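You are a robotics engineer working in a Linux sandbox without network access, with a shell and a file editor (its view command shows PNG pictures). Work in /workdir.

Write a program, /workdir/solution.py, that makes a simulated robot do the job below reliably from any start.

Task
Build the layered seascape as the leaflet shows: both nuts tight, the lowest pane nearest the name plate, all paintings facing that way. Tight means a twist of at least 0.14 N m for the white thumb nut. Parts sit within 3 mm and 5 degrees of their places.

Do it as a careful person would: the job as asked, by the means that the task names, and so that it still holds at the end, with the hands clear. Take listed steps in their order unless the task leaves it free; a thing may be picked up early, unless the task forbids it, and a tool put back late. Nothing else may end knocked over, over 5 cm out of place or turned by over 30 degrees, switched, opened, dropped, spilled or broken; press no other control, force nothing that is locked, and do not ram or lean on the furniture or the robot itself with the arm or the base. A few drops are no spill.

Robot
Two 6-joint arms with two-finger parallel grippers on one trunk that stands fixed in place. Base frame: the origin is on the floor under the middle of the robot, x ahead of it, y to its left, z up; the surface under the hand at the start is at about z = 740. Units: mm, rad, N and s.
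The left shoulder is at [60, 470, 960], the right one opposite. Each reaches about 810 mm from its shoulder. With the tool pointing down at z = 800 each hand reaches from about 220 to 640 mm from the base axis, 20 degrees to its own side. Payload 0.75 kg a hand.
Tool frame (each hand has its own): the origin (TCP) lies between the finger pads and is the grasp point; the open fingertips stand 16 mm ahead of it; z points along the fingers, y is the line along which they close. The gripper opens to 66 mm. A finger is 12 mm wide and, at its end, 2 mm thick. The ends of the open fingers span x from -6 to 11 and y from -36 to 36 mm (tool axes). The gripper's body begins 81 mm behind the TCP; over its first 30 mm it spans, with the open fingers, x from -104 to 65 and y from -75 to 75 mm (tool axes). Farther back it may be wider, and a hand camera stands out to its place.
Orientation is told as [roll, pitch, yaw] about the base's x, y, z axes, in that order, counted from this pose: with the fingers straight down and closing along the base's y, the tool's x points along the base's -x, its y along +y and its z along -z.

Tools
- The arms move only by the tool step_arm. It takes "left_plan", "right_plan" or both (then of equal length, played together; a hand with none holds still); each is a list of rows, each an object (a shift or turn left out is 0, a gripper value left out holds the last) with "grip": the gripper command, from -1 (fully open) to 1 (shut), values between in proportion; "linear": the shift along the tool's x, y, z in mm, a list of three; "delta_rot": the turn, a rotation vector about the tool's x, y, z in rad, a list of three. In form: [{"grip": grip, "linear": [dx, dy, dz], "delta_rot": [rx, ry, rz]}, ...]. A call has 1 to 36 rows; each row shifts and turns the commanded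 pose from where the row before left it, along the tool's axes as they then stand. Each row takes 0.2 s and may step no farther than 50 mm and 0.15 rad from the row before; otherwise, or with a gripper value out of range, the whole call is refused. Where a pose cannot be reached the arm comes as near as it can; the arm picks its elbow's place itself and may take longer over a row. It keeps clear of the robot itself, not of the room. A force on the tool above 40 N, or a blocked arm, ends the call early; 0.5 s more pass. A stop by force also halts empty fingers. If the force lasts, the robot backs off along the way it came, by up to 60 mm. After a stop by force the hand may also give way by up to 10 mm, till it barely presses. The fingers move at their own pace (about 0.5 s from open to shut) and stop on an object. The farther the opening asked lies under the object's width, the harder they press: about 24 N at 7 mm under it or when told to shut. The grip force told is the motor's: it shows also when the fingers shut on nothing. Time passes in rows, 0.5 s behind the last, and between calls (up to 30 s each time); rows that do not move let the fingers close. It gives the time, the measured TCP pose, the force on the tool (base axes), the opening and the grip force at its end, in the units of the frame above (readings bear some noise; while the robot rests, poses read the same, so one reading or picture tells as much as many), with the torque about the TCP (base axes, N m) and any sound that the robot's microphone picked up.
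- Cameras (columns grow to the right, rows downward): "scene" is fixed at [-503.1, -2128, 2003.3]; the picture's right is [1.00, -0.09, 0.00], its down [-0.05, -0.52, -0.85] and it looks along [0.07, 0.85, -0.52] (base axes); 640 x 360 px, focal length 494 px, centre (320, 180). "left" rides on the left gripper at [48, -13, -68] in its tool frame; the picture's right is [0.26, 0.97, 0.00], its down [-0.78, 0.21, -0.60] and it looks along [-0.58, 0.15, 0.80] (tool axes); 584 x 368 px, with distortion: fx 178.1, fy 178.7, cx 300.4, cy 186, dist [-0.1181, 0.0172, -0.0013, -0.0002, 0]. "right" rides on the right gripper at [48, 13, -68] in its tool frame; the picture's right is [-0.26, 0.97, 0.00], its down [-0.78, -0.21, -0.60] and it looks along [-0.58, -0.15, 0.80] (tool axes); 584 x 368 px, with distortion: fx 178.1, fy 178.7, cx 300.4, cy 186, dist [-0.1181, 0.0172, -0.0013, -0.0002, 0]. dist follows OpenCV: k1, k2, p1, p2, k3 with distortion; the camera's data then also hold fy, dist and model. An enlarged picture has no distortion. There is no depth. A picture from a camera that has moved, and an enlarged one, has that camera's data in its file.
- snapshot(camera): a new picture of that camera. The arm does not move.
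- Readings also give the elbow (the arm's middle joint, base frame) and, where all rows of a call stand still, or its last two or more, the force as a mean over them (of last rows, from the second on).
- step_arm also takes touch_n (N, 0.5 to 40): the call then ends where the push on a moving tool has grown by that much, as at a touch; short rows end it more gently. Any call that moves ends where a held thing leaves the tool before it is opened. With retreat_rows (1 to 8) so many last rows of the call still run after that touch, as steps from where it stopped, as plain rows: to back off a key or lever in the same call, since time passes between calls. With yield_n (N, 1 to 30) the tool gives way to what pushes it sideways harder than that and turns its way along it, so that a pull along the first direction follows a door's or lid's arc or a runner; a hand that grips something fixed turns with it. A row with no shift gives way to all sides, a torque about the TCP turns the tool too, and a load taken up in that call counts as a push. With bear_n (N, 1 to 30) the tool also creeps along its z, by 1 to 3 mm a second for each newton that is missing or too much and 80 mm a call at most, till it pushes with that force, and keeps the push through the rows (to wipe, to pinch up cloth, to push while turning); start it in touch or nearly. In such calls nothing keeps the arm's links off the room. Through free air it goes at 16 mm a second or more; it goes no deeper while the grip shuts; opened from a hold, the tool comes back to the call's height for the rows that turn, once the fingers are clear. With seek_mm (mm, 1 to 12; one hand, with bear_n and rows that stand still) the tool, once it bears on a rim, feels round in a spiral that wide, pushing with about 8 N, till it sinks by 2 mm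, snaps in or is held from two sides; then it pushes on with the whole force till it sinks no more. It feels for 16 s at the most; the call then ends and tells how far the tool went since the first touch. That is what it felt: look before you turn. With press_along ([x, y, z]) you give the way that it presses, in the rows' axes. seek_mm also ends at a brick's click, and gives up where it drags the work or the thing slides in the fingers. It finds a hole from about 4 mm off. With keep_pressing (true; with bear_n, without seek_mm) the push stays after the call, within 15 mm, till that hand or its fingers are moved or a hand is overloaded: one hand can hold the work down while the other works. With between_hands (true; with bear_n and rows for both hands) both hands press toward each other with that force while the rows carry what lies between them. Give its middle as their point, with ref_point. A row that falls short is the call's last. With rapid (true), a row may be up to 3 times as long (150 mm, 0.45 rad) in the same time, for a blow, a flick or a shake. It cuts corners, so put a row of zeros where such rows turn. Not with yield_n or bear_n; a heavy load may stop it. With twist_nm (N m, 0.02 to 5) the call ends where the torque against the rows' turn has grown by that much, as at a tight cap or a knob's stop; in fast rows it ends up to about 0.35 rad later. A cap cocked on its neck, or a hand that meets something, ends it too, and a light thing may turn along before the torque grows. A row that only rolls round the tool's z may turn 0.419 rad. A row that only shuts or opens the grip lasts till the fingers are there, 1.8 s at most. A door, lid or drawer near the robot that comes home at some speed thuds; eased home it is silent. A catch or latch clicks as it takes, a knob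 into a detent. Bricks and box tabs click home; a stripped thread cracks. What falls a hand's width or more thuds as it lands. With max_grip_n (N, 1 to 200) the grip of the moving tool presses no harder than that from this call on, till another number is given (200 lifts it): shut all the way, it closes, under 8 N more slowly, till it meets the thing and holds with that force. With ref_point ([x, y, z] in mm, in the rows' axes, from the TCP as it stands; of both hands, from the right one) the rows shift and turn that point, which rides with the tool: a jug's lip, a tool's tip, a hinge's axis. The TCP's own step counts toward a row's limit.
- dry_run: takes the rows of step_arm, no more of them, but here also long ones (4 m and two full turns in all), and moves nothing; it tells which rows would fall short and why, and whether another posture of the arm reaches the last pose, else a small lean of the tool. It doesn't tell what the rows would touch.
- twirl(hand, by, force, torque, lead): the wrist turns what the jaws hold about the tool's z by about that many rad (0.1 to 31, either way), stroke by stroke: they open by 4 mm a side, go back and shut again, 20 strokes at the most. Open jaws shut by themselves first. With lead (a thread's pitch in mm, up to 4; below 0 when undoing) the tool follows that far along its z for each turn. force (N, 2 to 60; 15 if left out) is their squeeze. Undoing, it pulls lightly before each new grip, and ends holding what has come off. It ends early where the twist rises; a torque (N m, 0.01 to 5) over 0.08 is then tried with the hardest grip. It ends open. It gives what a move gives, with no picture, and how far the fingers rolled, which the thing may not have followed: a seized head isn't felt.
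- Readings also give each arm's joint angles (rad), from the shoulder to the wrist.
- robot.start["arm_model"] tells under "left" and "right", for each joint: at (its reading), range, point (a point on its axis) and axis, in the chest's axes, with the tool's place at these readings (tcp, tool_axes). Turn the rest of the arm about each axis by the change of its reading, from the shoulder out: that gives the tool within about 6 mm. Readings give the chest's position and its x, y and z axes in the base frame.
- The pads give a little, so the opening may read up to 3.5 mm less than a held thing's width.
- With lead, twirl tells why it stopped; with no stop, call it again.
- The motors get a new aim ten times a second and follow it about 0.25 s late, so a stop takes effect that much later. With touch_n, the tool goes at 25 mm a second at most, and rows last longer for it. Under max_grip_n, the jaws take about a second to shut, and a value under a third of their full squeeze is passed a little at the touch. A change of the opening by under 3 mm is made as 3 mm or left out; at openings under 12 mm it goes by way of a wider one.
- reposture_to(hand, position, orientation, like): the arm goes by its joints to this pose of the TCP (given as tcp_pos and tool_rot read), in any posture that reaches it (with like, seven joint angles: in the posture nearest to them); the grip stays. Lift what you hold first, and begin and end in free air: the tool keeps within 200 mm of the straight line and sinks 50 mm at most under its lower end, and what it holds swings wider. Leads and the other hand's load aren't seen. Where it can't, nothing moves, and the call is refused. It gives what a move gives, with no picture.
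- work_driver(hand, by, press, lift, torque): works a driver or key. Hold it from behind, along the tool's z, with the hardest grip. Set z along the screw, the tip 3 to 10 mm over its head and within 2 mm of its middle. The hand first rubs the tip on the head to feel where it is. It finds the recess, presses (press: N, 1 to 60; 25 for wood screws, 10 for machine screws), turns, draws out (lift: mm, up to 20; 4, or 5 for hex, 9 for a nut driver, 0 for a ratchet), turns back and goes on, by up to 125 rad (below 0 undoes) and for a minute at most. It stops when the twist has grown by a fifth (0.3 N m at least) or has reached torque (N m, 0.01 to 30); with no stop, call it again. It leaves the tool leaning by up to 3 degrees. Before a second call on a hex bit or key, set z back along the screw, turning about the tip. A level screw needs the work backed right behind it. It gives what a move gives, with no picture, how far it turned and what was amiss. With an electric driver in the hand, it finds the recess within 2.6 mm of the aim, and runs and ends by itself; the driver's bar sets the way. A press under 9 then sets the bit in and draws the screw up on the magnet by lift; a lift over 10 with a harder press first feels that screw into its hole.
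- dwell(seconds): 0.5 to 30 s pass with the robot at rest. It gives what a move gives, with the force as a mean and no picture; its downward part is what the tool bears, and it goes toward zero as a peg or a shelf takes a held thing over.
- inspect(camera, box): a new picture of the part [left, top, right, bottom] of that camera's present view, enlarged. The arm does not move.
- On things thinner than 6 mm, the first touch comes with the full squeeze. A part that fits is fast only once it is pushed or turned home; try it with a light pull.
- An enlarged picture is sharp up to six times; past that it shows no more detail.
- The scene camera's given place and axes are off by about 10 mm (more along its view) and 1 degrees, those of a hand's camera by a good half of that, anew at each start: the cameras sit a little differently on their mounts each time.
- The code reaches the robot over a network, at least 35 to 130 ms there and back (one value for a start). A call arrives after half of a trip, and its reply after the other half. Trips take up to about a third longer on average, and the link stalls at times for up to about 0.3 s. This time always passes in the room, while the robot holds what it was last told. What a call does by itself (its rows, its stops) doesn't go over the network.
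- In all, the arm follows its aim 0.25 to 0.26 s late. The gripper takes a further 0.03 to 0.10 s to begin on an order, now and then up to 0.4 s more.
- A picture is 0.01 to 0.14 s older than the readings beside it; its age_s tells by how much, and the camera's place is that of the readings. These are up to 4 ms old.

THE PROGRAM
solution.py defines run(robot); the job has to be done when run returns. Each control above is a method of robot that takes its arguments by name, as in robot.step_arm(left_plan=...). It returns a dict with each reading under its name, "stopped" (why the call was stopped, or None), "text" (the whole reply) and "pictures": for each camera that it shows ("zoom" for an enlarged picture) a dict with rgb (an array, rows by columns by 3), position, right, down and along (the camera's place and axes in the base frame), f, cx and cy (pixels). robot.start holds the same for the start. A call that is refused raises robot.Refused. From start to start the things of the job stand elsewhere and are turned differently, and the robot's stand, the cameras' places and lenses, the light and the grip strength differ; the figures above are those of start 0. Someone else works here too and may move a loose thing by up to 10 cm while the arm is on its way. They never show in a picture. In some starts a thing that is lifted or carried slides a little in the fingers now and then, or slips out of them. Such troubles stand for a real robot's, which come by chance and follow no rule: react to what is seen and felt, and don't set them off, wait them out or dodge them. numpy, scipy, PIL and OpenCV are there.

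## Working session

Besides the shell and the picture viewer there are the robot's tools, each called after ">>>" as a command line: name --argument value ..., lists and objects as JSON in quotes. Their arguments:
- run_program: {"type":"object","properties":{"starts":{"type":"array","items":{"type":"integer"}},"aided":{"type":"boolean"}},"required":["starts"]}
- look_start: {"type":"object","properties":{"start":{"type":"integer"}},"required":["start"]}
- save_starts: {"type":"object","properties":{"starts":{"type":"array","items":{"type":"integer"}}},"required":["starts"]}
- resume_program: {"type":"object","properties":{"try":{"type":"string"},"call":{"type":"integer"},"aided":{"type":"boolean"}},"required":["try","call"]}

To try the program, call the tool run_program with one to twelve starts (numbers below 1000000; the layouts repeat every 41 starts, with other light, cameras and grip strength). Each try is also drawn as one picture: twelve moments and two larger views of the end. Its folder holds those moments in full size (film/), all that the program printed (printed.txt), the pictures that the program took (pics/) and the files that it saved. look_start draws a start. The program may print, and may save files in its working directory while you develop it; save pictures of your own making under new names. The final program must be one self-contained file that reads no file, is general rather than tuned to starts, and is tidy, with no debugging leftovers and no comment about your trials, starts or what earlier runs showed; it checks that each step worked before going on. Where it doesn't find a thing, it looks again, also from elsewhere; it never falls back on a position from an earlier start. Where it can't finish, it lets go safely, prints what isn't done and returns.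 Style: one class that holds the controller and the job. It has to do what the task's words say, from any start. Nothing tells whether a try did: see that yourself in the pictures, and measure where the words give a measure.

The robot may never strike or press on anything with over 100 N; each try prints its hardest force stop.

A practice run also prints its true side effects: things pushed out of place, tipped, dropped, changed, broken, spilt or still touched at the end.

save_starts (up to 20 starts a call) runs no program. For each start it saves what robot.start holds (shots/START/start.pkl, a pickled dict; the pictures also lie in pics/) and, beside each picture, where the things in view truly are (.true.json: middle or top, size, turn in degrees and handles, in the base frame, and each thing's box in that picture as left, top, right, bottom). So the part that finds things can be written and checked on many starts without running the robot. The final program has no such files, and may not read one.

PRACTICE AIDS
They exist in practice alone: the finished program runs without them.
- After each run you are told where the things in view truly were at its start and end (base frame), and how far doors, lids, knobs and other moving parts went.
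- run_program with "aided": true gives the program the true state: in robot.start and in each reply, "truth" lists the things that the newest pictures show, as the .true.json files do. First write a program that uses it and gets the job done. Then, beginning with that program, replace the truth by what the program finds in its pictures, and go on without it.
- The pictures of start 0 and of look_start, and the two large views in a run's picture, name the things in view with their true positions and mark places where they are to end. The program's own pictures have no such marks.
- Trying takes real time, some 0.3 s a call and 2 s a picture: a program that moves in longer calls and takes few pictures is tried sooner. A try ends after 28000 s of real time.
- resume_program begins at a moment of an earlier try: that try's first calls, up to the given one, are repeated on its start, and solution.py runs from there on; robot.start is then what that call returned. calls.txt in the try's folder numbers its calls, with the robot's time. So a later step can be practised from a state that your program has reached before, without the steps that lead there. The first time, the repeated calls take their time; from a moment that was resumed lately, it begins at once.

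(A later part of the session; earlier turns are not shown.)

```bash
cd /workdir && cat src/e_find.py src/f_plan.py
```

```text
    # ------------------------------------------------------------ finding things

    def top_view(self, views, height):
        """Log colours of the plane at this height as seen from above, and where they are known."""
        points = np.dstack([GRID, np.full(GRID.shape[:2], height)])
        layers, weights = [], []
        for view in views:
            camera, lens = self.camera(view), self.lens(view)
            local = carry(inv(camera), points)
            coarse = local[1::3, 1::3]
            shown = in_sight(view, coarse.reshape(-1, 3), lens, self.blockers(view, None))
            shown = cv2.resize(shown.reshape(coarse.shape[:2]).astype(np.uint8), GRID.shape[1::-1])
            feather = np.clip(cv2.distanceTransform(shown, cv2.DIST_L2, 3) / 6 - 0.3, 0, 1)
            steep = (camera[2, 3] - height) / norm(local, axis=2)
            weights.append(feather * steep ** 8 * (steep > 0.4))
            layers.append(np.log(sample(view.image, project(view, local, lens)) + 10))
        layers, weights = np.array(layers), np.array(weights)[..., None]
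        total = weights.sum(0) + 1e-9
        rough = (layers * weights).sum(0) / total
        for layer, weight in zip(layers, weights[..., 0]):
            if (weight > 0.05).any():
                layer -= np.median((layer - rough)[weight > 0.05], axis=0)
        return (layers * weights).sum(0) / total, total[..., 0] > 1e-4

    def match(self, thing, views, poses, shift, yaw):
        """Takes the thing to be at whichever of these poses the pictures bear out best, if any."""
        former, best = thing.pose, (0, None)
        for M in poses:
            thing.pose = M
            fits = [self.sight(view, thing.shape, lambda _: M, self.blockers(view, thing), resting(M, shift, yaw))
                    for view in views]
            fits = [fit for fit in fits if fit is not None and fit.size >= thing.least_size]
            support, size = sum(fit.share * fit.size for fit in fits), sum(fit.size for fit in fits)
            if support > (thing.least_share + 0.1) * size and support - 0.6 * size > best[0]:
                best = support - 0.6 * size, M
        if best[1] is None:
            thing.pose = former
            return False
        self.put(thing, None, best[1], resting(best[1], 1.5 * shift, yaw))
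        return any([self.see(view, thing) for view in views])

    def survey(self):
        """Pictures of the whole table from high up, in postures that also tell the arms' errors."""
        views = []
        for hand in SIDE:
            self.withdraw(hand)
        for hand, side in SIDE.items():
            if self.arms[hand].held is None:
                for x, y, z, yaw, ahead, out in SURVEY:
                    lean = radians([out * side, -ahead, 0])
                    self.travel(hand, pose(lean, (x, y * side, z)) @ spin(Z, radians(yaw * side)) @ DOWN, grip=-1)
                    views.append(self.photograph(hand))
                self.see_fingers(*views[-len(SURVEY):])
                self.withdraw(hand)
        return views

    def find_base(self, views):
        """Finds the base, but for a half turn."""
        spots = []
        for view in views:
            logs, known = self.top_view([view], FLOOR + DECK)
            spots += [(*spot, view) for spot in patches(np.clip(warmth(logs), 0, 1), known, (165, 165), 22,
                                                        radians(np.arange(0, 90, 15)), 1)]
        spots.sort(key=lambda spot: -spot[0])
        for _, x, y, yaw, view in spots:
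            if self.match(self.base, [view], flat(x, y, yaw + np.arange(4) * pi / 2), 8, 0.12):
                if sum(bool(self.see(spot[-1], self.base)) for spot in spots if spot[-1] is not view) >= 2:
                    return True
        self.base.pose = None
        return False

    def find_name_plate(self):
        """Turns the base's frame so that the name plate is toward its -x."""
        y, z = np.meshgrid(np.linspace(-1, 1, 15), np.linspace(5, 11, 4))
        patch = np.stack([np.full(y.size, -92), y.ravel(), z.ravel()], 1)
        for turn in sorted((0, pi), key=lambda turn: -np.cos(yaw_of(self.base.pose) + turn)) * 2:
            face = self.base.pose @ spin(Z, turn)
            view = self.view_from(carry(face, (-92, 0, 12)), 170, face[:3, 0] - Z)
            if view is None or not self.see(view, self.base, resting(self.base.pose, 2, 0.01)):
                continue
            tones = []
            for points in (patch * [1, 26, 1], patch * [1, 25, 1] + 62 * np.outer(np.sign(y), Y)):
                local = carry(inv(self.camera(view)) @ self.base.pose @ spin(Z, turn), points)
                local = local[in_sight(view, local, self.lens(view), self.blockers(view, None))]
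                if len(local) > 15:
                    colours = sample(view.image, project(view, local, self.lens(view))[None])
                    tones.append(np.median(warmth(np.log(colours + 10))))
            if len(tones) == 2 and tones[1] > 0.25 and not 0.45 < tones[0] / tones[1] < 0.7:
                half = spin(Z, turn + pi * (tones[0] > 0.6 * tones[1]))
                self.base.pose = self.base.pose @ half
                self.cov[self.base.block] = adjoint(half) @ self.cov[self.base.block]
                self.cov[:, self.base.block] = self.cov[:, self.base.block] @ adjoint(half).T
                return
        raise RuntimeError("the name plate can't be seen")

    def find_board(self, views):
        logs, known = self.top_view(views, FLOOR + 4)
        M = find_board(warmth(logs), known)
        self.put(self.board, None, M, resting(M, 4, 0.015))
        self.put(self.leaflet, self.board, LEAFLET_ON_BOARD, 0)
        for pane, (x, y) in zip(self.panes, HOLDERS):
            self.put(pane, self.board, flat(x, y, -pi / 2, 0), IN_HOLDER + LEANING)
        return sum(bool(self.see(view, self.board)) for view in views) >= 3

    def spots(self, thing, views):
        """Where the pictures show something like this thing, on the table or else on the base: x, y, yaw, height."""
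        points = np.dstack([GRID, 0 * GRID[..., 0]])
        local = carry(inv(self.frame(self.board)), points)
        on_table = (local[..., 0] > -305) & (abs(local[..., 1]) < np.where(local[..., 0] < 50, 480, 405))
        on_base = (abs(carry(inv(self.base.pose), points)[..., :2]) < 115).all(2)
        size = np.ptp(thing.shape.corners, axis=0)[:2] - 4
        yaws = radians([0, 45] if thing.kind == "nut" else np.arange(0, 180, 6))
        twins = [self.frame(other)[:2, 3] for other in self.things
                 if other is not thing and other.name == thing.name and self.known(other)]
        for height, area, least, count in ((0, on_table, 0.05, 5), (DECK, on_base, 0.2, 2),
                                           (DECK + RAIL_HEIGHT, on_base, 0.2, 2)):
            logs, known = self.top_view(views, FLOOR + height + 12)
            known = cv2.erode((known & area).astype(np.uint8), np.ones((5, 5))) > 0
            for contrast, x, y, yaw in patches(thing.feature(logs), known, size, 3 + size[1] / 3.5, yaws, count):
                if contrast > least and all(norm(twin - (x, y)) > 20 for twin in twins):
                    yield x, y, yaw, FLOOR + height

    def examine(self, thing, x, y, yaw, height):
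        """Looks at a spot from near by; true if the thing lies there, in any way."""
        length = np.ptp(thing.shape.corners, axis=0).max()
        spot = np.array([x, y, height])
        view = self.view_from(spot + 12 * Z, 170 + length / 4, points=spot + box(-1, 1, -1, 1, 0, 0) * (35 + length / 4))
        heights = {height} if height > FLOOR else set(np.minimum(self.ground(spot + box(-6, 6, -6, 6, 0, 0)), FLOOR))
        poses = []
        for roll, height in itertools.product(range(4), heights):
            turns = (0, pi) if thing.kind != "nut" else np.arange(12) * pi / 6 if roll == 1 else (0,)
            poses += [flat(x, y, yaw + turn, height) @ lying(thing.shape, roll) for turn in turns]
        return view is not None and self.match(thing, [view], poses, 5, 0.1)

    def search(self, thing, views):
        """Finds a thing that lies on the table: in these pictures, or else in new ones of all the table."""
        for _ in range(3):
            thing.pose = None
            if thing is self.base:
                if self.find_base(views):
                    return self.find_name_plate()
            elif views and any(self.examine(thing, *spot) for spot in self.spots(thing, views)):
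                return
            views = self.survey()
        raise RuntimeError(f"the {thing.name} can't be found")

    def locate(self, thing):
        """Looks from several sides at the place where a thing is missed, and then searches for it."""
        last = self.frame(thing)
        top = np.r_[carry(last, thing.shape.middle)[:2], carry(last, thing.shape.cloud)[:, 2].max()]
        views = []
        ways, distance = np.array([X, Y, -Y, -X]) - 2.5 * Z, 250
        if thing.kind == "pane":
            ways, distance = carry(spin(Z, yaw_of(last)), np.array([Y, -Y, Y + X, Y - X]) - 1.5 * Z), 190
        for way in ways:
            view = self.view_from(top, distance, way)
            if view is None:
                continue
            views.append(view)
            if thing.carrier is None:
                if self.check(view, thing) or self.match(thing, views, [last], 6, 0.08):
                    return
            elif self.check(view, thing.carrier) and self.see(view, thing, ASKEW + self.unrest(thing)):
                return
        if thing.kind == "pane":
            raise RuntimeError(f"the {thing.name} can't be found")
        self.search(thing, views)

    # ------------------------------------------------------------ planning

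    def effort(self, hand, M):
        """How awkward a pose is for the arm; infinite where it can't be reached."""
        q, length = backward(hand, M) - self.state[self.arms[hand].block[ZEROS]], stretch(hand, M)
        spare = np.minimum(q - JOINT_LOW, JOINT_HIGH - q).min(-1)
        cost = (np.maximum(length - 560, 0) / 20) ** 2 + (np.maximum(0.3 - spare, 0) / 0.17) ** 2
        for tool in self.arms[hand].failed:
            cost = cost + 5 * np.exp(-(((M - tool) / [0.4, 0.4, 0.4, 50]) ** 2).sum((-2, -1)))
        return np.where((length < REACH + 4) & (spare > 0) & (M[..., 0, 3] > 215), cost, np.inf)

    def efforts(self, hand, thing, poses):
        """How awkward each grasp of the thing is at each of these poses."""
        upward = (poses[:, None, 2:3] @ thing.grasps)[:, :, 0]
        usable = np.nonzero((upward[..., 2] < -0.5) & (abs(upward[..., 1]) < 0.3))
        tools, pinch = poses[usable[0]] @ thing.grasps[usable[1]], carry(thing.grasps, PINCH)
        costs = np.full(upward.shape[:2], np.inf)
        costs[usable] = (np.maximum(self.effort(hand, tools), self.effort(hand, move(HOVER * Z) @ tools))
                         + (np.arccos(np.minimum(-tools[:, 2, 2], 1)) / 0.8) ** 2
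                         + 20 * abs(tools[:, 2, 1]) - 0.5 * tools[:, 2, 0])
        return costs + (norm(pinch[:, :2], axis=1) / 30) ** 2 + (pinch[:, 2] - pinch[:, 2].min()) / 3

    def stance(self, thing):
        """The thing's pose. A pane that leans in its slot counts as upright, as the closing fingers will make it."""
        M = self.frame(thing)
        if thing.kind == "pane" and isinstance(thing.carrier, Record):
            M = M @ move(6 * Z) @ spin(X, -np.arctan2(M[2, 1], M[2, 2])) @ move(-6 * Z)
        return M

    def hindrance(self, thing, tool, points):
        """The cost of what stands round a grasp, and the opening for it: where room is short, the fingers open less."""
        tools, best = move(np.outer([0, 15, HOVER], Z)) @ tool, (np.inf, None)
        for spread in (2 * SPREAD,) * (thing.kind == "pane") + (SPREAD, SPREAD / 2):
            cost = cramp(self.clearance(tools, thing.width + spread, points).min())
            if cost < best[0]:
                best = cost, thing.width + spread
            if cost == 0:
                break
        return best

    def plan(self, thing, goals=None, extra=0, skip=()):
        """The best hand, grasp, opening and goal to take the thing, and in one go to one of these poses, if any."""
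        start = self.stance(thing)
        costs = {hand: self.efforts(hand, thing, start[None]) + extra
                 + (0 if goals is None else self.efforts(hand, thing, goals)) for hand in SIDE}
        here, there = self.obstacles(*skip), self.obstacles(thing, *skip)
        best = Record(cost=np.inf)
        for least, hand, number in sorted((least, hand, number) for hand in SIDE
                                          for number, least in enumerate(costs[hand].min(0))):
            if least >= best.cost:
                break
            grasp = thing.grasps[number]
            hindrance, opening = self.hindrance(thing, start @ grasp, here)
            cost = costs[hand][:, number] + hindrance
            for goal in np.argsort(cost)[:40]:
                if cost[goal] < best.cost and goals is not None:
                    tools = move(np.outer([10, 25, 45], Z)) @ goals[goal] @ grasp
                    cost[goal] += cramp(self.clearance(tools, thing.width + SPREAD, there).min())
                if cost[goal] < best.cost:
                    best = Record(hand=hand, grasp=grasp, opening=opening, goal=goal, cost=cost[goal])
        return best

    def onward(self, thing, poses, goals, extra=0):
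        """For each pose, the least effort of taking the thing from there to one of the goals."""
        return np.min([(self.efforts(hand, thing, poses) + (self.efforts(hand, thing, goals) + extra).min(0)).min(1)
                       for hand in SIDE], axis=0)

    def free_places(self, thing, avoid):
        """Poses on the felt where the thing can stand or a fallen nut can lie, and how much room it has at each."""
        def spread(rests, step):
            x, y = (a.ravel() for a in np.meshgrid(np.arange(-250, 50, step), np.arange(-340, 341, step)))
            return (flat(x, y, 0, 0)[:, None] @ rests.reshape(-1, 4, 4)).reshape(-1, 4, 4)
        local = spread(spin(Z, np.arange(0, 2 * pi, pi / 2 if thing.kind == "nut" else pi / 6)), 40)
        if thing.kind == "nut" and self.frame(thing)[2, 2] < 0.5:
            sides = lying(thing.shape, 1) @ spin(Z, np.arange(3) * pi / 3)
            local = np.vstack([local, spread(spin(Z, np.arange(8) * pi / 4)[:, None] @ sides, 68),
                               spread(spin(Z, np.arange(4) * pi / 2) @ lying(thing.shape, 2), 68)])
        local = local[(abs(carry(local, thing.shape.corners)[..., :2]) < [268, 372]).all((1, 2))]
        poses = self.frame(self.board) @ local
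        outline = carry(poses, np.unique(cloud(thing.shape.corners, 12) * [1, 1, 0], axis=0))[..., :2]
        room = KDTree(np.vstack([self.obstacles(thing), avoid])[:, :2]).query(outline)[0].min(1)
        return poses[room > 20], room[room > 20]

    def relay(self, thing, goals, extra, avoid):
        """A plan that takes the thing to a free place, from where it is easily taken on to one of the goals."""
        poses, room = self.free_places(thing, avoid)
        far = 150 - 120 * poses[:, 2, 2] + norm((poses - goals[0])[:, :2, 3], axis=1) / 20
        extra = np.minimum(extra, 100)
        later = np.minimum(self.onward(thing, poses, goals, extra), far) + (30 / room) ** 2
        for _ in range(10):
            plan = self.plan(thing, poses, later[:, None])
            if plan.cost == np.inf:
                break
            plan.place = poses[plan.goal]
            rest, thing.pose = thing.pose, plan.place
            hindered = min(self.plan(thing, goals, extra).cost, far[plan.goal]) - later[plan.goal]
            thing.pose = rest
            if hindered < 1.5:
                break
            later[norm((poses - plan.place)[:, :3, 3], axis=1) < 1] += hindered
        return plan

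    def way_home(self):
        """The base's poses from now till the hands reach its studs and slots from above."""
        def places(front, side):
            x, y = (a.ravel() for a in np.meshgrid(np.arange(front, -65, 15), np.arange(-side, side + 1, 15)))
            poses = np.vstack([way[-1:], self.frame(self.board) @ flat(x, y, 0, 0)])
            return poses, norm((poses - way[-1])[:, :2, 3], axis=1) / 100 + 1.5 * (np.arange(len(poses)) > 0)

        def spinning(thing, at):
            return np.min([(self.efforts(hand, thing, at) + upright_only(thing)).min(1) for hand in SIDE], axis=0)

        way = [self.base.pose]
        if abs(wrap(yaw_of(way[0]) - yaw_of(self.frame(self.board)))) > 0.35:
            poses, cost = places(-150, 60)
            way.append(poses[1 + np.argmin((cost + spinning(self.base, poses))[1:])])
        poses, cost = places(-178, 75)
        for nut, side in zip(self.nuts, (1, -1)):
            cost += 2 * np.minimum(spinning(nut, poses @ nut_seats(side)[0]), 60)
        for number, pane in enumerate(self.panes):
            if pane.carrier is not self.base:
                cost += 0.5 * np.minimum(self.onward(pane, poses @ pane_seat(number), self.frame(pane)[None]), 60)
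        return way + [poses[np.argmin(cost)]]
```

```bash
cd /workdir && cat src/a_geom.py src/b_shapes.py
```

```text
"""Builds the layered seascape: light bar, rails, thumb nuts, then the panes.

The hand cameras fit edge models of the parts. One Kalman filter holds the
errors of both arms and the poses of all parts, so that every picture also
calibrates the arm that took it. Units are mm and rad; poses are 4 x 4
matrices, and the geometry helpers work on stacks of them.
"""
import contextlib
import functools
import itertools
from types import SimpleNamespace as Record

import cv2
import numpy as np
from numpy import degrees, pi, radians
from numpy.linalg import inv, norm
from scipy.spatial import ConvexHull, KDTree
from scipy.spatial.transform import Rotation

X, Y, Z = np.eye(3)
SIDE = {"left": 1, "right": -1}
OTHER = {"left": "right", "right": "left"}
DOWN = np.diag([-1.0, 1, -1, 1])            # the tool at roll = pitch = yaw = 0
FLOOR = 750.0                               # top of the felt board
TABLE = 740.0


# ---------------------------------------------------------------- geometry

def pose(turn=(0, 0, 0), shift=(0, 0, 0)):
    """The pose with this rotation vector and this position."""
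    turn, shift = np.broadcast_arrays(np.asarray(turn, float), np.asarray(shift, float))
    M = np.zeros(turn.shape[:-1] + (4, 4))
    M[..., :3, :3] = Rotation.from_rotvec(turn.reshape(-1, 3).copy()).as_matrix().reshape(turn.shape + (3,))
    M[..., :3, 3], M[..., 3, 3] = shift, 1
    return M


def spin(axis, angle):
    return pose(np.multiply.outer(angle, axis))


def move(shift):
    return pose(shift=shift)


def twist(M):
    """Rotation vector and position of a pose, as six numbers."""
    turn = Rotation.from_matrix(M[..., :3, :3].reshape(-1, 3, 3)).as_rotvec()
    return np.concatenate([turn.reshape(M.shape[:-2] + (3,)), M[..., :3, 3]], -1)


def untwist(t):
    return pose(t[..., :3], t[..., 3:])


def adjoint(M):
    """Turns a small twist about the frame M into one about the frame that M is given in."""
    turn = M[:3, :3]
    return np.block([[turn, np.zeros((3, 3))], [np.cross(M[:3, 3], turn, axis=0), turn]])


def carry(M, points):
    """Points moved by a pose."""
    return np.asarray(points, float) @ np.swapaxes(M[..., :3, :3], -1, -2) + (
        M[..., None, :3, 3] if np.ndim(points) > 1 else M[..., :3, 3])


def yaw_of(M):
    return np.arctan2(M[..., 1, 0], M[..., 0, 0])


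def wrap(angle):
    return (angle + pi) % (2 * pi) - pi


def flat(x, y, yaw, z=FLOOR):
    """The pose of a thing that stands upright."""
    return pose(np.multiply.outer(yaw, Z), np.stack(np.broadcast_arrays(x, y, z), -1))


def line(a, b, step=20):
    """Poses from just after a to b, along a straight line."""
    way = twist(inv(a) @ b)
    count = 1 + int(max(norm(way[3:]), 150 * norm(way[:3])) / step)
    return a @ untwist(np.outer(np.arange(1, count + 1) / count, way))


def reading_pose(reply, hand):
    turn = Rotation.from_euler("xyz", reply[hand + "_tool_rot"]).as_rotvec()
    return pose(turn, reply[hand + "_tcp_pos"]) @ DOWN


# ---------------------------------------------------------------- the arms

AIM_LOW = np.array([-3.04, -1.8, 0.25, -3.04, 0.05, -3.04])
AIM_HIGH = np.array([3.04, 1.215, 3.09, 3.04, 2.19, 3.04])
JOINT_LOW = np.array([-2.0, -1.7, 0.2, -3.0, 0.3, -3.0])            # what plans keep to
JOINT_HIGH = np.array([2.6, 1.19, 2.9, 3.0, 2.16, 3.0])
JOINT_FRICTION = np.array([2.5, 8.0, 7.5, 2.6, 4.5, 3.0]) / 1000
JOINT_GIVE = np.array([0, -3.1, -1.7, -10.0, -6.0, 0]) / 1000       # rad per N m of weight
WORTH_TURNING = np.array([0.7, 2.5, 2.0, 1.5, 1.5, 1.5]) / 1000     # least move for which a joint reverses
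REACH = 598.0                               # shoulder to wrist
UPPER_ARM = np.array([59.55, 0, 300])


def shoulder(hand):
    return np.array([60.0, 470 * SIDE[hand], 960])


def links(hand, q):
    """The frames of the six joints, and last that of the tool."""
    axes = (-SIDE[hand] * Z, Y, Y) + (-SIDE[hand] * Z, Y, -SIDE[hand] * Z)
    steps = (shoulder(hand), 0 * Z, UPPER_ARM, 300 * Z, 0 * Z, 0 * Z)
    frames = [np.eye(4)]
    for k, (axis, step) in enumerate(zip(axes, steps)):
        frames.append(frames[-1] @ pose(np.multiply.outer(q[..., k], axis), step))
    return frames[1:] + [frames[-1] @ move(200 * Z)], axes


def forward(hand, q):
    return links(hand, q)[0][-1]


def stretch(hand, M):
    """Distance from the shoulder to the wrist."""
    return norm(M[..., :3, 3] - 200 * M[..., :3, 2] - shoulder(hand), axis=-1)


def backward(hand, M):
    """Joint angles for a tool pose, elbow up."""
    wrist = M[..., :3, 3] - 200 * M[..., :3, 2] - shoulder(hand)
    upper, crook = norm(UPPER_ARM), np.arctan2(UPPER_ARM[0], UPPER_ARM[2])
    bend = np.arccos(np.clip((norm(wrist, axis=-1) ** 2 - upper ** 2 - 9e4) / (600 * upper), -1, 1))
    bearing = np.arctan2(wrist[..., 1], wrist[..., 0])
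    slope = (np.arctan2(norm(wrist[..., :2], axis=-1), wrist[..., 2])
             - np.arctan2(300 * np.sin(bend), upper + 300 * np.cos(bend)))
    W = spin(Y, -slope - bend) @ spin(Z, -bearing) @ M
    side = SIDE[hand]
    return np.stack([-side * bearing, slope - crook, bend + crook,
                     -side * np.arctan2(W[..., 1, 2], W[..., 0, 2]),
                     np.arccos(np.clip(W[..., 2, 2], -1, 1)),
                     -side * np.arctan2(W[..., 2, 1], -W[..., 2, 0])], -1)


def weight_torques(hand, q):
    """Torque (N m) of the arm's own weight about each joint."""
    frames, axes = links(hand, q)
    masses = ((1, 0.8, UPPER_ARM * 0.6), (2, 0.7, 170 * Z), (5, 0.9, 90 * Z))
    total = np.zeros(np.shape(q))
    for link, mass, centre in masses:
        point = carry(frames[link], centre)
        for k in range(1, min(link, 4) + 1):
            lever = np.cross(point - frames[k][..., :3, 3], -9.8e-3 * mass * Z)
            total[..., k] += ((frames[k][..., :3, :3] @ axes[k]) * lever).sum(-1)
    return total


def within_reach(hand, M):
    """The pose, drawn level toward the shoulder as far as the arm's length asks."""
    wrist = M[:3, 3] - 200 * M[:3, 2] - shoulder(hand)
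    share = np.sqrt(max(REACH ** 2 - wrist[2] ** 2, 0)) / norm(wrist[:2])
    return move(min(share - 1, 0) * wrist * [1, 1, 0]) @ M


def rows_between(hand, a, b, pace=1.0):
    """Rows of step_arm that take the aim from one set of joint angles to another."""
    poses = forward(hand, np.linspace(a, b, 9))
    steps = twist(inv(poses[:-1]) @ poses[1:])
    size = max(norm(steps[:, :3], axis=1).max() / 0.14, norm(steps[:, 3:], axis=1).max() / 46) * 8
    poses = forward(hand, np.linspace(a, b, int(size / pace) + 2))
    return [{"delta_rot": step[:3].tolist(), "linear": step[3:].tolist()}
            for step in twist(inv(poses[:-1]) @ poses[1:])]


def grip_for(opening):
    return float(np.clip(1 - opening / 33, -1, 1))


# ---------------------------------------------------------------- shapes

def box(x0, x1, y0, y1, z0, z1):
    return np.array(list(itertools.product((x0, x1), (y0, y1), (z0, z1))), float)


def rod(x, y, *rings, sides=16):
    """A solid of revolution from its (radius, height) rings."""
    angles = np.arange(sides) * 2 * pi / sides
    return np.array([[x + r * np.cos(a), y + r * np.sin(a), z] for r, z in rings for a in angles])


def oval(x, y, half_x, half_y):
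    angles = np.linspace(0, 2 * pi, 17)
    return np.c_[x + half_x * np.cos(angles), y + half_y * np.sin(angles)]


def ripple(level, swing, crest, period):
    """A wavy line across a painting."""
    x = np.linspace(-58.5, 58.5, 41)
    return np.c_[x, level + swing * np.cos(2 * pi * (x - crest) / period)]


def planes_of(corners):
    planes = ConvexHull(corners).equations
    return planes[np.unique(np.round(planes, 4) + 0.0, axis=0, return_index=True)[1]]


def edge_samples(a, b, left, right, step):
    """Rows of point, stretch of edge, and the normals on its two sides."""
    count = max(1, round(norm(b - a) / step))
    return [np.r_[a + (b - a) * (k + 0.5) / count, (b - a) / count, left, right] for k in range(count)]


def model(solids, marks=(), step=2.5, coarse=None, seen_from=(Z, Z)):
    """The edges of a union of convex solids, and the lines that are drawn on it and seen from these sides.

    The coarse boxes stand for the shape where it hides or hinders something.
    """
    hulls = [planes_of(corners) for corners in solids]
    rows, owner = [], []
    for number, corners in enumerate(solids):
        hull = ConvexHull(corners)
        normals = hull.equations[:, :3]
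        for face, corner in itertools.product(range(len(normals)), range(3)):
            beside = hull.neighbors[face, corner]
            if beside > face and normals[face] @ normals[beside] < 0.9999:
                ends = corners[np.delete(hull.simplices[face], corner)]
                rows += edge_samples(*ends, normals[face], normals[beside], step)
        owner += [number] * (len(rows) - len(owner))
    rows, owner = np.array(rows), np.array(owner)
    angles = (np.arange(24)[:, None] + 0.37) * pi / 12
    across = np.cross(rows[:, 3:6] / norm(rows[:, 3:6], axis=1)[:, None], rows[:, 6:9])
    probes = rows[:, None, :3] + 0.1 * (np.cos(angles) * rows[:, None, 6:9] + np.sin(angles) * across[:, None])
    inside = np.array([(probes @ h[:, :3].T + h[:, 3] < 1e-6).all(2) for h in hulls])
    filled = inside.any(0).sum(1)
    joint = filled > inside[owner, np.arange(len(rows))].sum(1)
    rows[joint, 6:] = 0
    rows = list(rows[~joint | ((filled != 12) & (filled < 23))])
    for mark in marks:
        for a, b in itertools.pairwise(mark):
            rows += edge_samples(a, b, *seen_from, step)
    rows = np.array(rows)
    bend = (rows[:, 6:9] * rows[:, 9:]).sum(1)
    coarse = coarse or [np.vstack(solids)]
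    return Record(points=rows[:, :3], along=rows[:, 3:6], left=rows[:, 6:9], right=rows[:, 9:],
                  smooth=(bend > 0.9) & (bend < 0.9999), hulls=hulls,
                  corners=coarse[0], middle=(coarse[0].min(0) + coarse[0].max(0)) / 2,
                  outer=[planes_of(c) for c in coarse], cloud=np.vstack([cloud(c, 2.4 * step) for c in coarse]))


def joined(shape, part, M):
    """The shape with a part fixed to it at M."""
    turn, back = M[:3, :3].T, inv(M)
    rows = dict(points=carry(M, part.points), cloud=carry(M, part.cloud), smooth=part.smooth,
                along=part.along @ turn, left=part.left @ turn, right=part.right @ turn)
    more = {name: np.concatenate([getattr(shape, name), values]) for name, values in rows.items()}
    for name in ("hulls", "outer"):
        more[name] = getattr(shape, name) + [planes @ back for planes in getattr(part, name)]
    return Record(**{**vars(shape), **more})


def lying(shape, quarters):
    """The pose in which the shape, rolled about its x by so many quarter turns, rests over the origin."""
    rolled = spin(X, quarters * pi / 2) @ move(-shape.middle)
    return move(-carry(rolled, shape.corners)[:, 2].min() * Z) @ rolled


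def cloud(corners, step):
    """Points all over the faces of a box."""
    low, high = corners.min(0), corners.max(0)
    grid = np.array(list(itertools.product(*(np.linspace(a, b, 2 + int((b - a) / step)) for a, b in zip(low, high)))))
    return grid[((grid == low) | (grid == high)).any(1)]


def hidden(hulls, eye, points):
    """Which points lie behind one of these convex solids."""
    rays = points - eye
    length = norm(rays, axis=1)
    result = np.zeros(len(points), bool)
    for planes in hulls:
        slope = rays @ planes[:, :3].T / length[:, None]
        meet = -(planes[:, :3] @ eye + planes[:, 3] + 0.05) / np.where(abs(slope) < 1e-9, 1e-9, slope)
        leave = np.minimum(np.where(slope >= 0, meet, np.inf).min(1), length - 0.4)
        result |= np.where(slope < 0, meet, 0).max(1) < leave
    return result


DECK = 22.0                                 # top of the base
CHANNEL_FLOOR = 13.2
PIN_Y = 71.6
STUD_TOP = 56.0
RAIL_HOLE_Y = 6.0
RAIL_HEIGHT = 26.0
NOTCH_FLOOR = 9.0
PITCH = 22.0                                # from notch to notch

# The panes from the name plate back: height, skyline of the painting, and its other bold lines.
PANES = {
    "sand": (50, ripple(41.2, 2.65, 22, 142), oval(-19, 21.6, 11.3, 11.3)),
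    "surf": (62, ripple(55, 2.4, -7.6, 29), ripple(28.5, 1.85, -16, 29)),
    "wave": (74, ripple(67, 2.85, 0, 46.7), oval(-24.3, 44, 9, 4.1), oval(14.8, 30.7, 9, 4.1)),
    "boat": (86, ripple(70.2, 1.5, 0, 33.4), [(-38.5, 72.5), (-29, 83.7), (-19.5, 72.5)], [(-37, 66.3), (-21, 66.3)]),
    "lighthouse": (98, [(-58.5, 71.6), (58.5, 82.9)], [(26.7, 80), (28.1, 93.7), (34.2, 93.7), (35.6, 80)]),
    "hill": (110, [(-58.5, 97), (-43, 105.8), (-27.3, 96), (-13.7, 100), (6.1, 85.2), (58.5, 81.3)]),
    "sunset": (122, [(-58.5, 120.5), (58.5, 120.5)], oval(8, 101.6, 13, 13), [(-58.5, 68.2), (58.5, 68.2)])}
HOLDERS = [(-200, -275), (-215, 275), (-90, -275), (-130, 275), (-45, 275), (25, -295), (47, 295)]


def base_model():
    """The base, which stands on low feet; its name plate is on the face toward -x."""
    solids, pins = [box(-92, 92, -92, 92, 2.8, CHANNEL_FLOOR)], []
    for s in (1, -1):
        solids += [box(-92, 92, 11.7 * s, 92 * s, CHANNEL_FLOOR, DECK),
                   box(75.8 * s, 92 * s, -11.7, 11.7, CHANNEL_FLOOR, DECK)]
        pins += [rod(x, PIN_Y * s, (3, DECK), (3, DECK + 12.6), (1.9, DECK + 14.2)) for x in (-66, 66)]
        pins.append(rod(0, PIN_Y * s, (2.7, DECK), (2.7, STUD_TOP - 0.8), (1.9, STUD_TOP)))
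    return model(solids + pins, coarse=[box(-92, 92, -92, 92, 0, DECK)] + pins)


def rail_model():
    """A rail; its notches open toward -y."""
    solids = [box(-86, 86, -4.9, 17, 0, RAIL_HEIGHT), box(-86, 86, -16.5, -4.9, 0, NOTCH_FLOOR)]
    tooth = [(8, NOTCH_FLOOR), (8, RAIL_HEIGHT - 4.1), (6.2, RAIL_HEIGHT + 0.06)]
    for middle in (np.arange(8) - 3.5) * PITCH:
        solids.append(np.array([[middle + x * s, y, z] for x, z in tooth for s in (1, -1) for y in (-16.5, -4.9)]))
    return model(solids, [np.insert(oval(x, RAIL_HOLE_Y, 3.5, 3.5), 2, RAIL_HEIGHT, 1) for x in (-66, 0, 66)])


def bar_model():
    lamp = np.array([[-3.2, -3.7, 16], [3.2, -3.7, 16], [3.2, 3.7, 16], [-3.2, 3.7, 16], [-3.2, -3.7, 16]])
    return model([box(-74.7, 74.7, -10.8, 10.8, 0.2, 15.4)], [lamp + 21.1 * k * X for k in range(-3, 4)],
                 coarse=[box(-75, 75, -11, 11, 0, 16)])


def nut_model():
    """A thumb nut, its open end down. Only its top has a sharp rim."""
    shape = model([rod(0, 0, (7.9, 0), (7.9, 3.1), sides=32),
                   rod(0, 0, (7.9, 3.1), (10.35, 5.3), (10.35, 16.6), (9.1, 18), sides=32)])
    shape.smooth = shape.points[:, 2] < 17.9
    return shape


def pane_model(height, skyline, *lines):
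    """A pane of glass. Its painting is on the face toward -y and shows from both sides."""
    outline = np.vstack([skyline, [(58.5, 1.5), (-58.5, 1.5)], skyline[:1]])
    marks = [np.insert(np.array(mark, float), 1, -2.5, 1) for mark in (outline, *lines)]
    shape = model([box(-60, 60, -2.5, 2.5, 0, height)], marks, seen_from=(Y, -Y))
    shape.hulls = []
    return shape


def board_model():
    """The felt of the board with the pairs of strips that hold the panes."""
    strips = [box(x + 3.1 * s, x + 10.9 * s, y - 35, y + 35, 0, 11.7) for x, y in HOLDERS for s in (1, -1)]
    return model([box(-273, 273, -378.5, 378.5, -0.5, 0)] + strips, step=4, coarse=strips)


def leaflet_model():
    """The leaflet on its stand; z runs up the sheet."""
    return model([box(0, 12, -210, 210, 0, 300)], step=8)


LEAFLET_ON_BOARD = pose(radians(28) * Y, 76 * X)


def finger_corners(side, opening):
    """The wedge of a finger and the bulge behind it, in the tool frame."""
    waist = [[-13.8, 3.4, -20], [12, 3.4, -20], [15.7, 19, -20], [-12, 19, -20]]
    wedge = np.vstack([box(-1, 9, 0, 1.7, 16.2, 16.2), waist])
    bulge = np.vstack([waist, box(-27, 29, 5, 31, -76, -40)])
    return [(corners + opening / 2 * Y) * [1, side, 1] for corners in (wedge, bulge)]


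# The hand in the tool frame: slide, both cameras, wrist.
HAND_SOLIDS = [box(-22, 26, -77, 77, -102, -76), box(20, 66, -26, 26, -92, -64),
               box(-114, -40, -24, 24, -137, -90), box(-42, 42, -42, 42, -245, -102)]
HAND_CLOUD = np.vstack([cloud(corners, 20) for corners in HAND_SOLIDS + [box(-25, 25, -60, 60, -76, 16)]])
PINCH = np.array([3.0, 0, 9])               # where the pads bear


def hand_solids(opening):
    return finger_corners(1, opening) + finger_corners(-1, opening) + HAND_SOLIDS


def grasps(offsets, heights, turns, leans):
    """Tool poses in a thing's frame. The jaws close level; an upright tool is near its own axis."""
    offset, height, turn, lean = (a.ravel() for a in np.meshgrid(offsets, heights, turns, radians(leans)))
    pinch = PINCH - np.outer(lean == 0, PINCH * X / 2)
    return move(np.outer(offset, X) + np.outer(height, Z)) @ spin(Z, turn) @ spin(Y, lean) @ DOWN @ move(-pinch)


def fingers_model(opening):
    """The outlines of the two fingertips."""
    shape = model([finger_corners(side, opening)[0] for side in (1, -1)], step=1.5)
    shape.smooth[:] = True
    near_tip = shape.points[:, 2] > -10
    for field in ("points", "along", "left", "right", "smooth"):
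        setattr(shape, field, getattr(shape, field)[near_tip])
    return shape


# ---------------------------------------------------------------- pictures

CLEAR_RAY = np.array([-0.17, 0, 0.985])     # the middle of what a hand camera sees beside the fingers


def project(view, points, lens):
    """Pixels of points given in the camera's frame; lens holds the errors of focal length and centre."""
    xy = points[..., :2] / np.maximum(points[..., 2:], 1e-3)
    r2 = np.minimum((xy * xy).sum(-1, keepdims=True), 25)
    k1, k2, p1, p2, k3 = view.dist
    a, b = xy[..., :1], xy[..., 1:]
    xy = xy * (1 + r2 * (k1 + r2 * (k2 + r2 * k3))) + np.concatenate(
        [2 * p1 * a * b + p2 * (r2 + 2 * a * a), p1 * (r2 + 2 * b * b) + 2 * p2 * a * b], -1)
    return (xy * (1 + lens[..., :1]) + lens[..., 1:]) * view.focal + view.centre


def sample(image, pixels):
    return cv2.remap(image, pixels[..., 0].astype(np.float32), pixels[..., 1].astype(np.float32),
                     cv2.INTER_LINEAR, borderMode=cv2.BORDER_REPLICATE)


def in_sight(view, points, lens, blockers):
    """Which points of the camera's frame the picture shows."""
    pixels = project(view, points, lens)
    shown = (points[:, 2] > 15) & (pixels > 3).all(1) & (pixels < np.array(view.image.shape[1::-1]) - 4).all(1)
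    for hulls, M in blockers:
        back = inv(M)
        shown[shown] = ~hidden(hulls, back[:3, 3], carry(back, points[shown]))
    return shown


def edge_on(pane, M):
    """Whether a pane at M in the camera's frame shows too little of its face to tell it from other edges."""
    ray = carry(M, pane.middle)
    return abs(ray @ M[:3, 1]) < 0.27 * norm(ray)


def visible_edges(view, shape, M, lens, blockers):
    """The shape's edges in the picture, and how each moves across itself with the pose and the lens.

    Drawn lines don't count where their face is seen edge on.
    """
    eye = inv(M)[:3, 3]
    rays, drawn = eye - shape.points, abs((shape.left * shape.right).sum(1)) > 0.9999
    left, right = ((rays * normals).sum(1) >= 0.22 * drawn * norm(rays, axis=1) for normals in (shape.left, shape.right))
    pick = np.flatnonzero(np.where(shape.smooth, left != right, left | right))
    pick = pick[in_sight(view, carry(M, shape.points[pick]), lens, blockers)]
    pick = pick[~hidden(shape.hulls, eye, shape.points[pick])]
    if len(pick) < 8:
        return None
    points = shape.points[pick]
    pixels = project(view, carry(M, points), lens)
    along = project(view, carry(M, points + shape.along[pick]), lens) - pixels
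    length = norm(along, axis=1) + 1e-9
    normal = along[:, ::-1] * [1, -1] / length[:, None]
    nudges = np.diag([1e-5] * 3 + [1e-3] * 3 + [1e-5] * 3)
    moved = project(view, carry(M @ untwist(nudges[:, :6]), points), lens + nudges[:, None, 6:])
    return Record(pixels=pixels, normal=normal, weight=np.minimum(length, 6) / 6, pick=pick,
                  slope=((moved - pixels) * normal).sum(2).T / nudges.diagonal())


def edge_peaks(view, edges, reach):
    """Offsets and strengths of the best few picture edges across each model edge."""
    offsets = np.arange(-reach - 1.5, reach + 1.51, 0.5)
    across = edges.pixels[:, None] + offsets[:, None] * edges.normal[:, None]
    along = (edges.normal[:, ::-1] * [1, -1])[:, None]
    profile = sum(sample(view.image, across + k * along) for k in (-1.5, -0.5, 0.5, 1.5)) / 4
    change = norm(profile[:, 4:] - profile[:, :-4], axis=2)
    before, here, after = change[:, :-2], change[:, 1:-1], change[:, 2:]
    contrast = here / (profile[:, 3:-3].mean(2) + 70)
    strength = np.where((here > before) & (here >= after), np.clip((contrast - 0.025) / view.bold, 0, 1), 0)
    offset = offsets[3:-3] + 0.25 * (before - after) / np.minimum(before - 2 * here + after, -1e-6)
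    best = np.argsort(-(strength > 0).astype(float) * contrast, axis=1)[:, :3 + int(reach / 8)]
    return np.take_along_axis(offset, best, 1), np.take_along_axis(strength, best, 1)


def fit_edges(view, shape, M, lens, spread, blockers):
    """Fits a shape expected at M in the camera's frame; spread is the covariance of pose and lens.

    Gives the pose and lens found, the share of the edges that the picture
    bears out, and what the picture alone tells about the nine numbers.
    """
    rng = np.random.default_rng(0)
    prior = inv(spread)
    gone = np.zeros(9)
    for width, starts in ((1.0, 80), (0.3, 24), (0.0, 1), (0.0, 1)):
        edges = visible_edges(view, shape, M, lens, blockers)
        if edges is None:
            return None
        J = edges.slope
        doubt = width * np.percentile(np.sqrt((J @ spread * J).sum(1)), 80)
        reach = np.clip(round(3 * doubt), 3, 50)
        offset, strength = edge_peaks(view, edges, reach)
        steps = rng.standard_normal((starts, 9)) @ np.linalg.cholesky(spread).T * width
        steps[0] = 0
        for scale in np.geomspace(np.clip(doubt / 2, 1.2, 8), 1.0, 8 if width else 3):
            miss = offset - (steps @ J.T)[:, :, None]
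            pull = strength / (1 + (miss / scale) ** 2) ** 2
            miss = np.take_along_axis(miss, pull.argmax(2)[..., None], 2)[..., 0]
            pull = pull.max(2) * edges.weight / scale ** 2
            information = (pull[..., None] * J).transpose(0, 2, 1) @ J
            push = (pull * miss) @ J
            step = np.linalg.solve(information + prior, (push - (steps + gone) @ prior)[..., None])[..., 0]
            steps += step
        miss = offset - (steps @ J.T)[:, :, None]
        support = (strength * np.exp(-(miss / 1.2) ** 2)).max(2) @ edges.weight
        best = np.argmax(support - 0.5 * ((steps + gone) @ prior * (steps + gone)).sum(1))
        M, lens, gone = M @ untwist(steps[best, :6]), lens + steps[best, 6:], gone + steps[best]
    return Record(pose=M, lens=lens, share=support[0] / edges.weight.sum(), size=edges.weight.sum(),
                  information=information[0], push=push[0] - information[0] @ step[0],
                  surprise=np.sqrt(gone @ prior @ gone))


CELL = 2.5                                  # of the top view of the table
GRID = np.stack(np.meshgrid(np.arange(170, 850, CELL), np.arange(-520, 680, CELL), indexing="ij"), -1)


def warmth(logs):
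    return logs[..., 0] - logs[..., 2]


def whiteness(logs):
    return logs[..., 2] - 0.5 * abs(warmth(logs) - 0.1)


def brownness(logs):
    return 0.7 * warmth(logs) - logs[..., 1]


def patches(feature, known, size, gap, yaws, count):
    """Rectangles in a top view where the feature is higher than on all four sides: (contrast, x, y, yaw)."""
    side = int(norm(feature.shape)) + 1
    half, rim = np.array(size) / 2 / CELL, 3
    best, best_yaw = np.full(feature.shape, -9.0), np.zeros(feature.shape)
    for yaw in yaws:
        turn = cv2.getRotationMatrix2D((feature.shape[1] / 2, feature.shape[0] / 2), -degrees(yaw), 1)
        turn[:, 2] += side / 2 - np.array(feature.shape[::-1]) / 2
        layers = cv2.warpAffine(np.dstack([feature * known, known, feature ** 2 * known]).astype(np.float32),
                                turn, (side, side))
        inner = cv2.blur(layers, tuple(int(h * 0.85) * 2 + 1 for h in half[::-1]))
        mean = inner[..., 0] / (inner[..., 1] + 1e-6)
        rough = np.sqrt(np.maximum(inner[..., 2] / (inner[..., 1] + 1e-6) - mean ** 2, 0))
        steps = []
        for axis in (0, 1):
            kernel = [rim, rim]
            kernel[axis] = int(half[1 - axis]) * 2 + 1
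            strip = cv2.blur(layers[..., :2], tuple(kernel))
            for sign in (1, -1):
                beside = np.roll(strip, sign * round(half[axis] + gap / CELL + rim / 2), axis)
                steps.append((mean * beside[..., 1] - beside[..., 0]) / np.maximum(beside[..., 1], 0.5))
        score = (np.min(steps, 0) + np.mean(steps, 0) - rough) / 2 * (inner[..., 1] > 0.5)
        score = cv2.warpAffine(score, turn, feature.shape[::-1], flags=cv2.WARP_INVERSE_MAP | cv2.INTER_LINEAR)
        best_yaw[score > best], best = yaw, np.maximum(best, score)
    found = []
    for _ in range(count):
        cell = np.unravel_index(best.argmax(), best.shape)
        found.append((best[cell], *GRID[cell], best_yaw[cell]))
        best[norm(GRID - GRID[cell], axis=2) < max(size) / 4 + 12] = -9
    return found


def find_board(warm, known):
    """Where the felt's rim and the holders best fit a top view of warmth."""
    side = np.arange(-270.0, 100, 5)
    rims = [(np.c_[side, 0 * side + 380 * s], [0, s]) for s in (1, -1)]
    rims.append((np.c_[np.full(150, -275.0), np.linspace(-375, 375, 150)], [-1, 0]))
    rims += [(np.c_[np.full(12, x - 11.0), np.linspace(y - 25, y + 25, 12)], [1, 0]) for x, y in HOLDERS]
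    warmer, colder = (np.vstack([points + 6 * s * np.array(way) for points, way in rims]) for s in (1, -1))
    warm = np.where(known, np.clip(warm, -0.1, 0.6), 0.25).astype(np.float32)
    best = (-np.inf,)
    for yaw in radians(np.arange(-30, 30.1, 1.5)):
        kernel = np.zeros((401, 401), np.float32)
        for points, sign in ((warmer, 1), (colder, -1)):
            np.add.at(kernel, tuple(np.round(points @ spin(Z, yaw)[:2, :2].T / CELL + 200).astype(int).T), sign)
        score = cv2.filter2D(warm, -1, cv2.GaussianBlur(kernel, (0, 0), 1), borderType=cv2.BORDER_REPLICATE)
        best = max(best, (score.max(), *GRID[np.unravel_index(score.argmax(), score.shape)], yaw))
    return flat(*best[1:])
```

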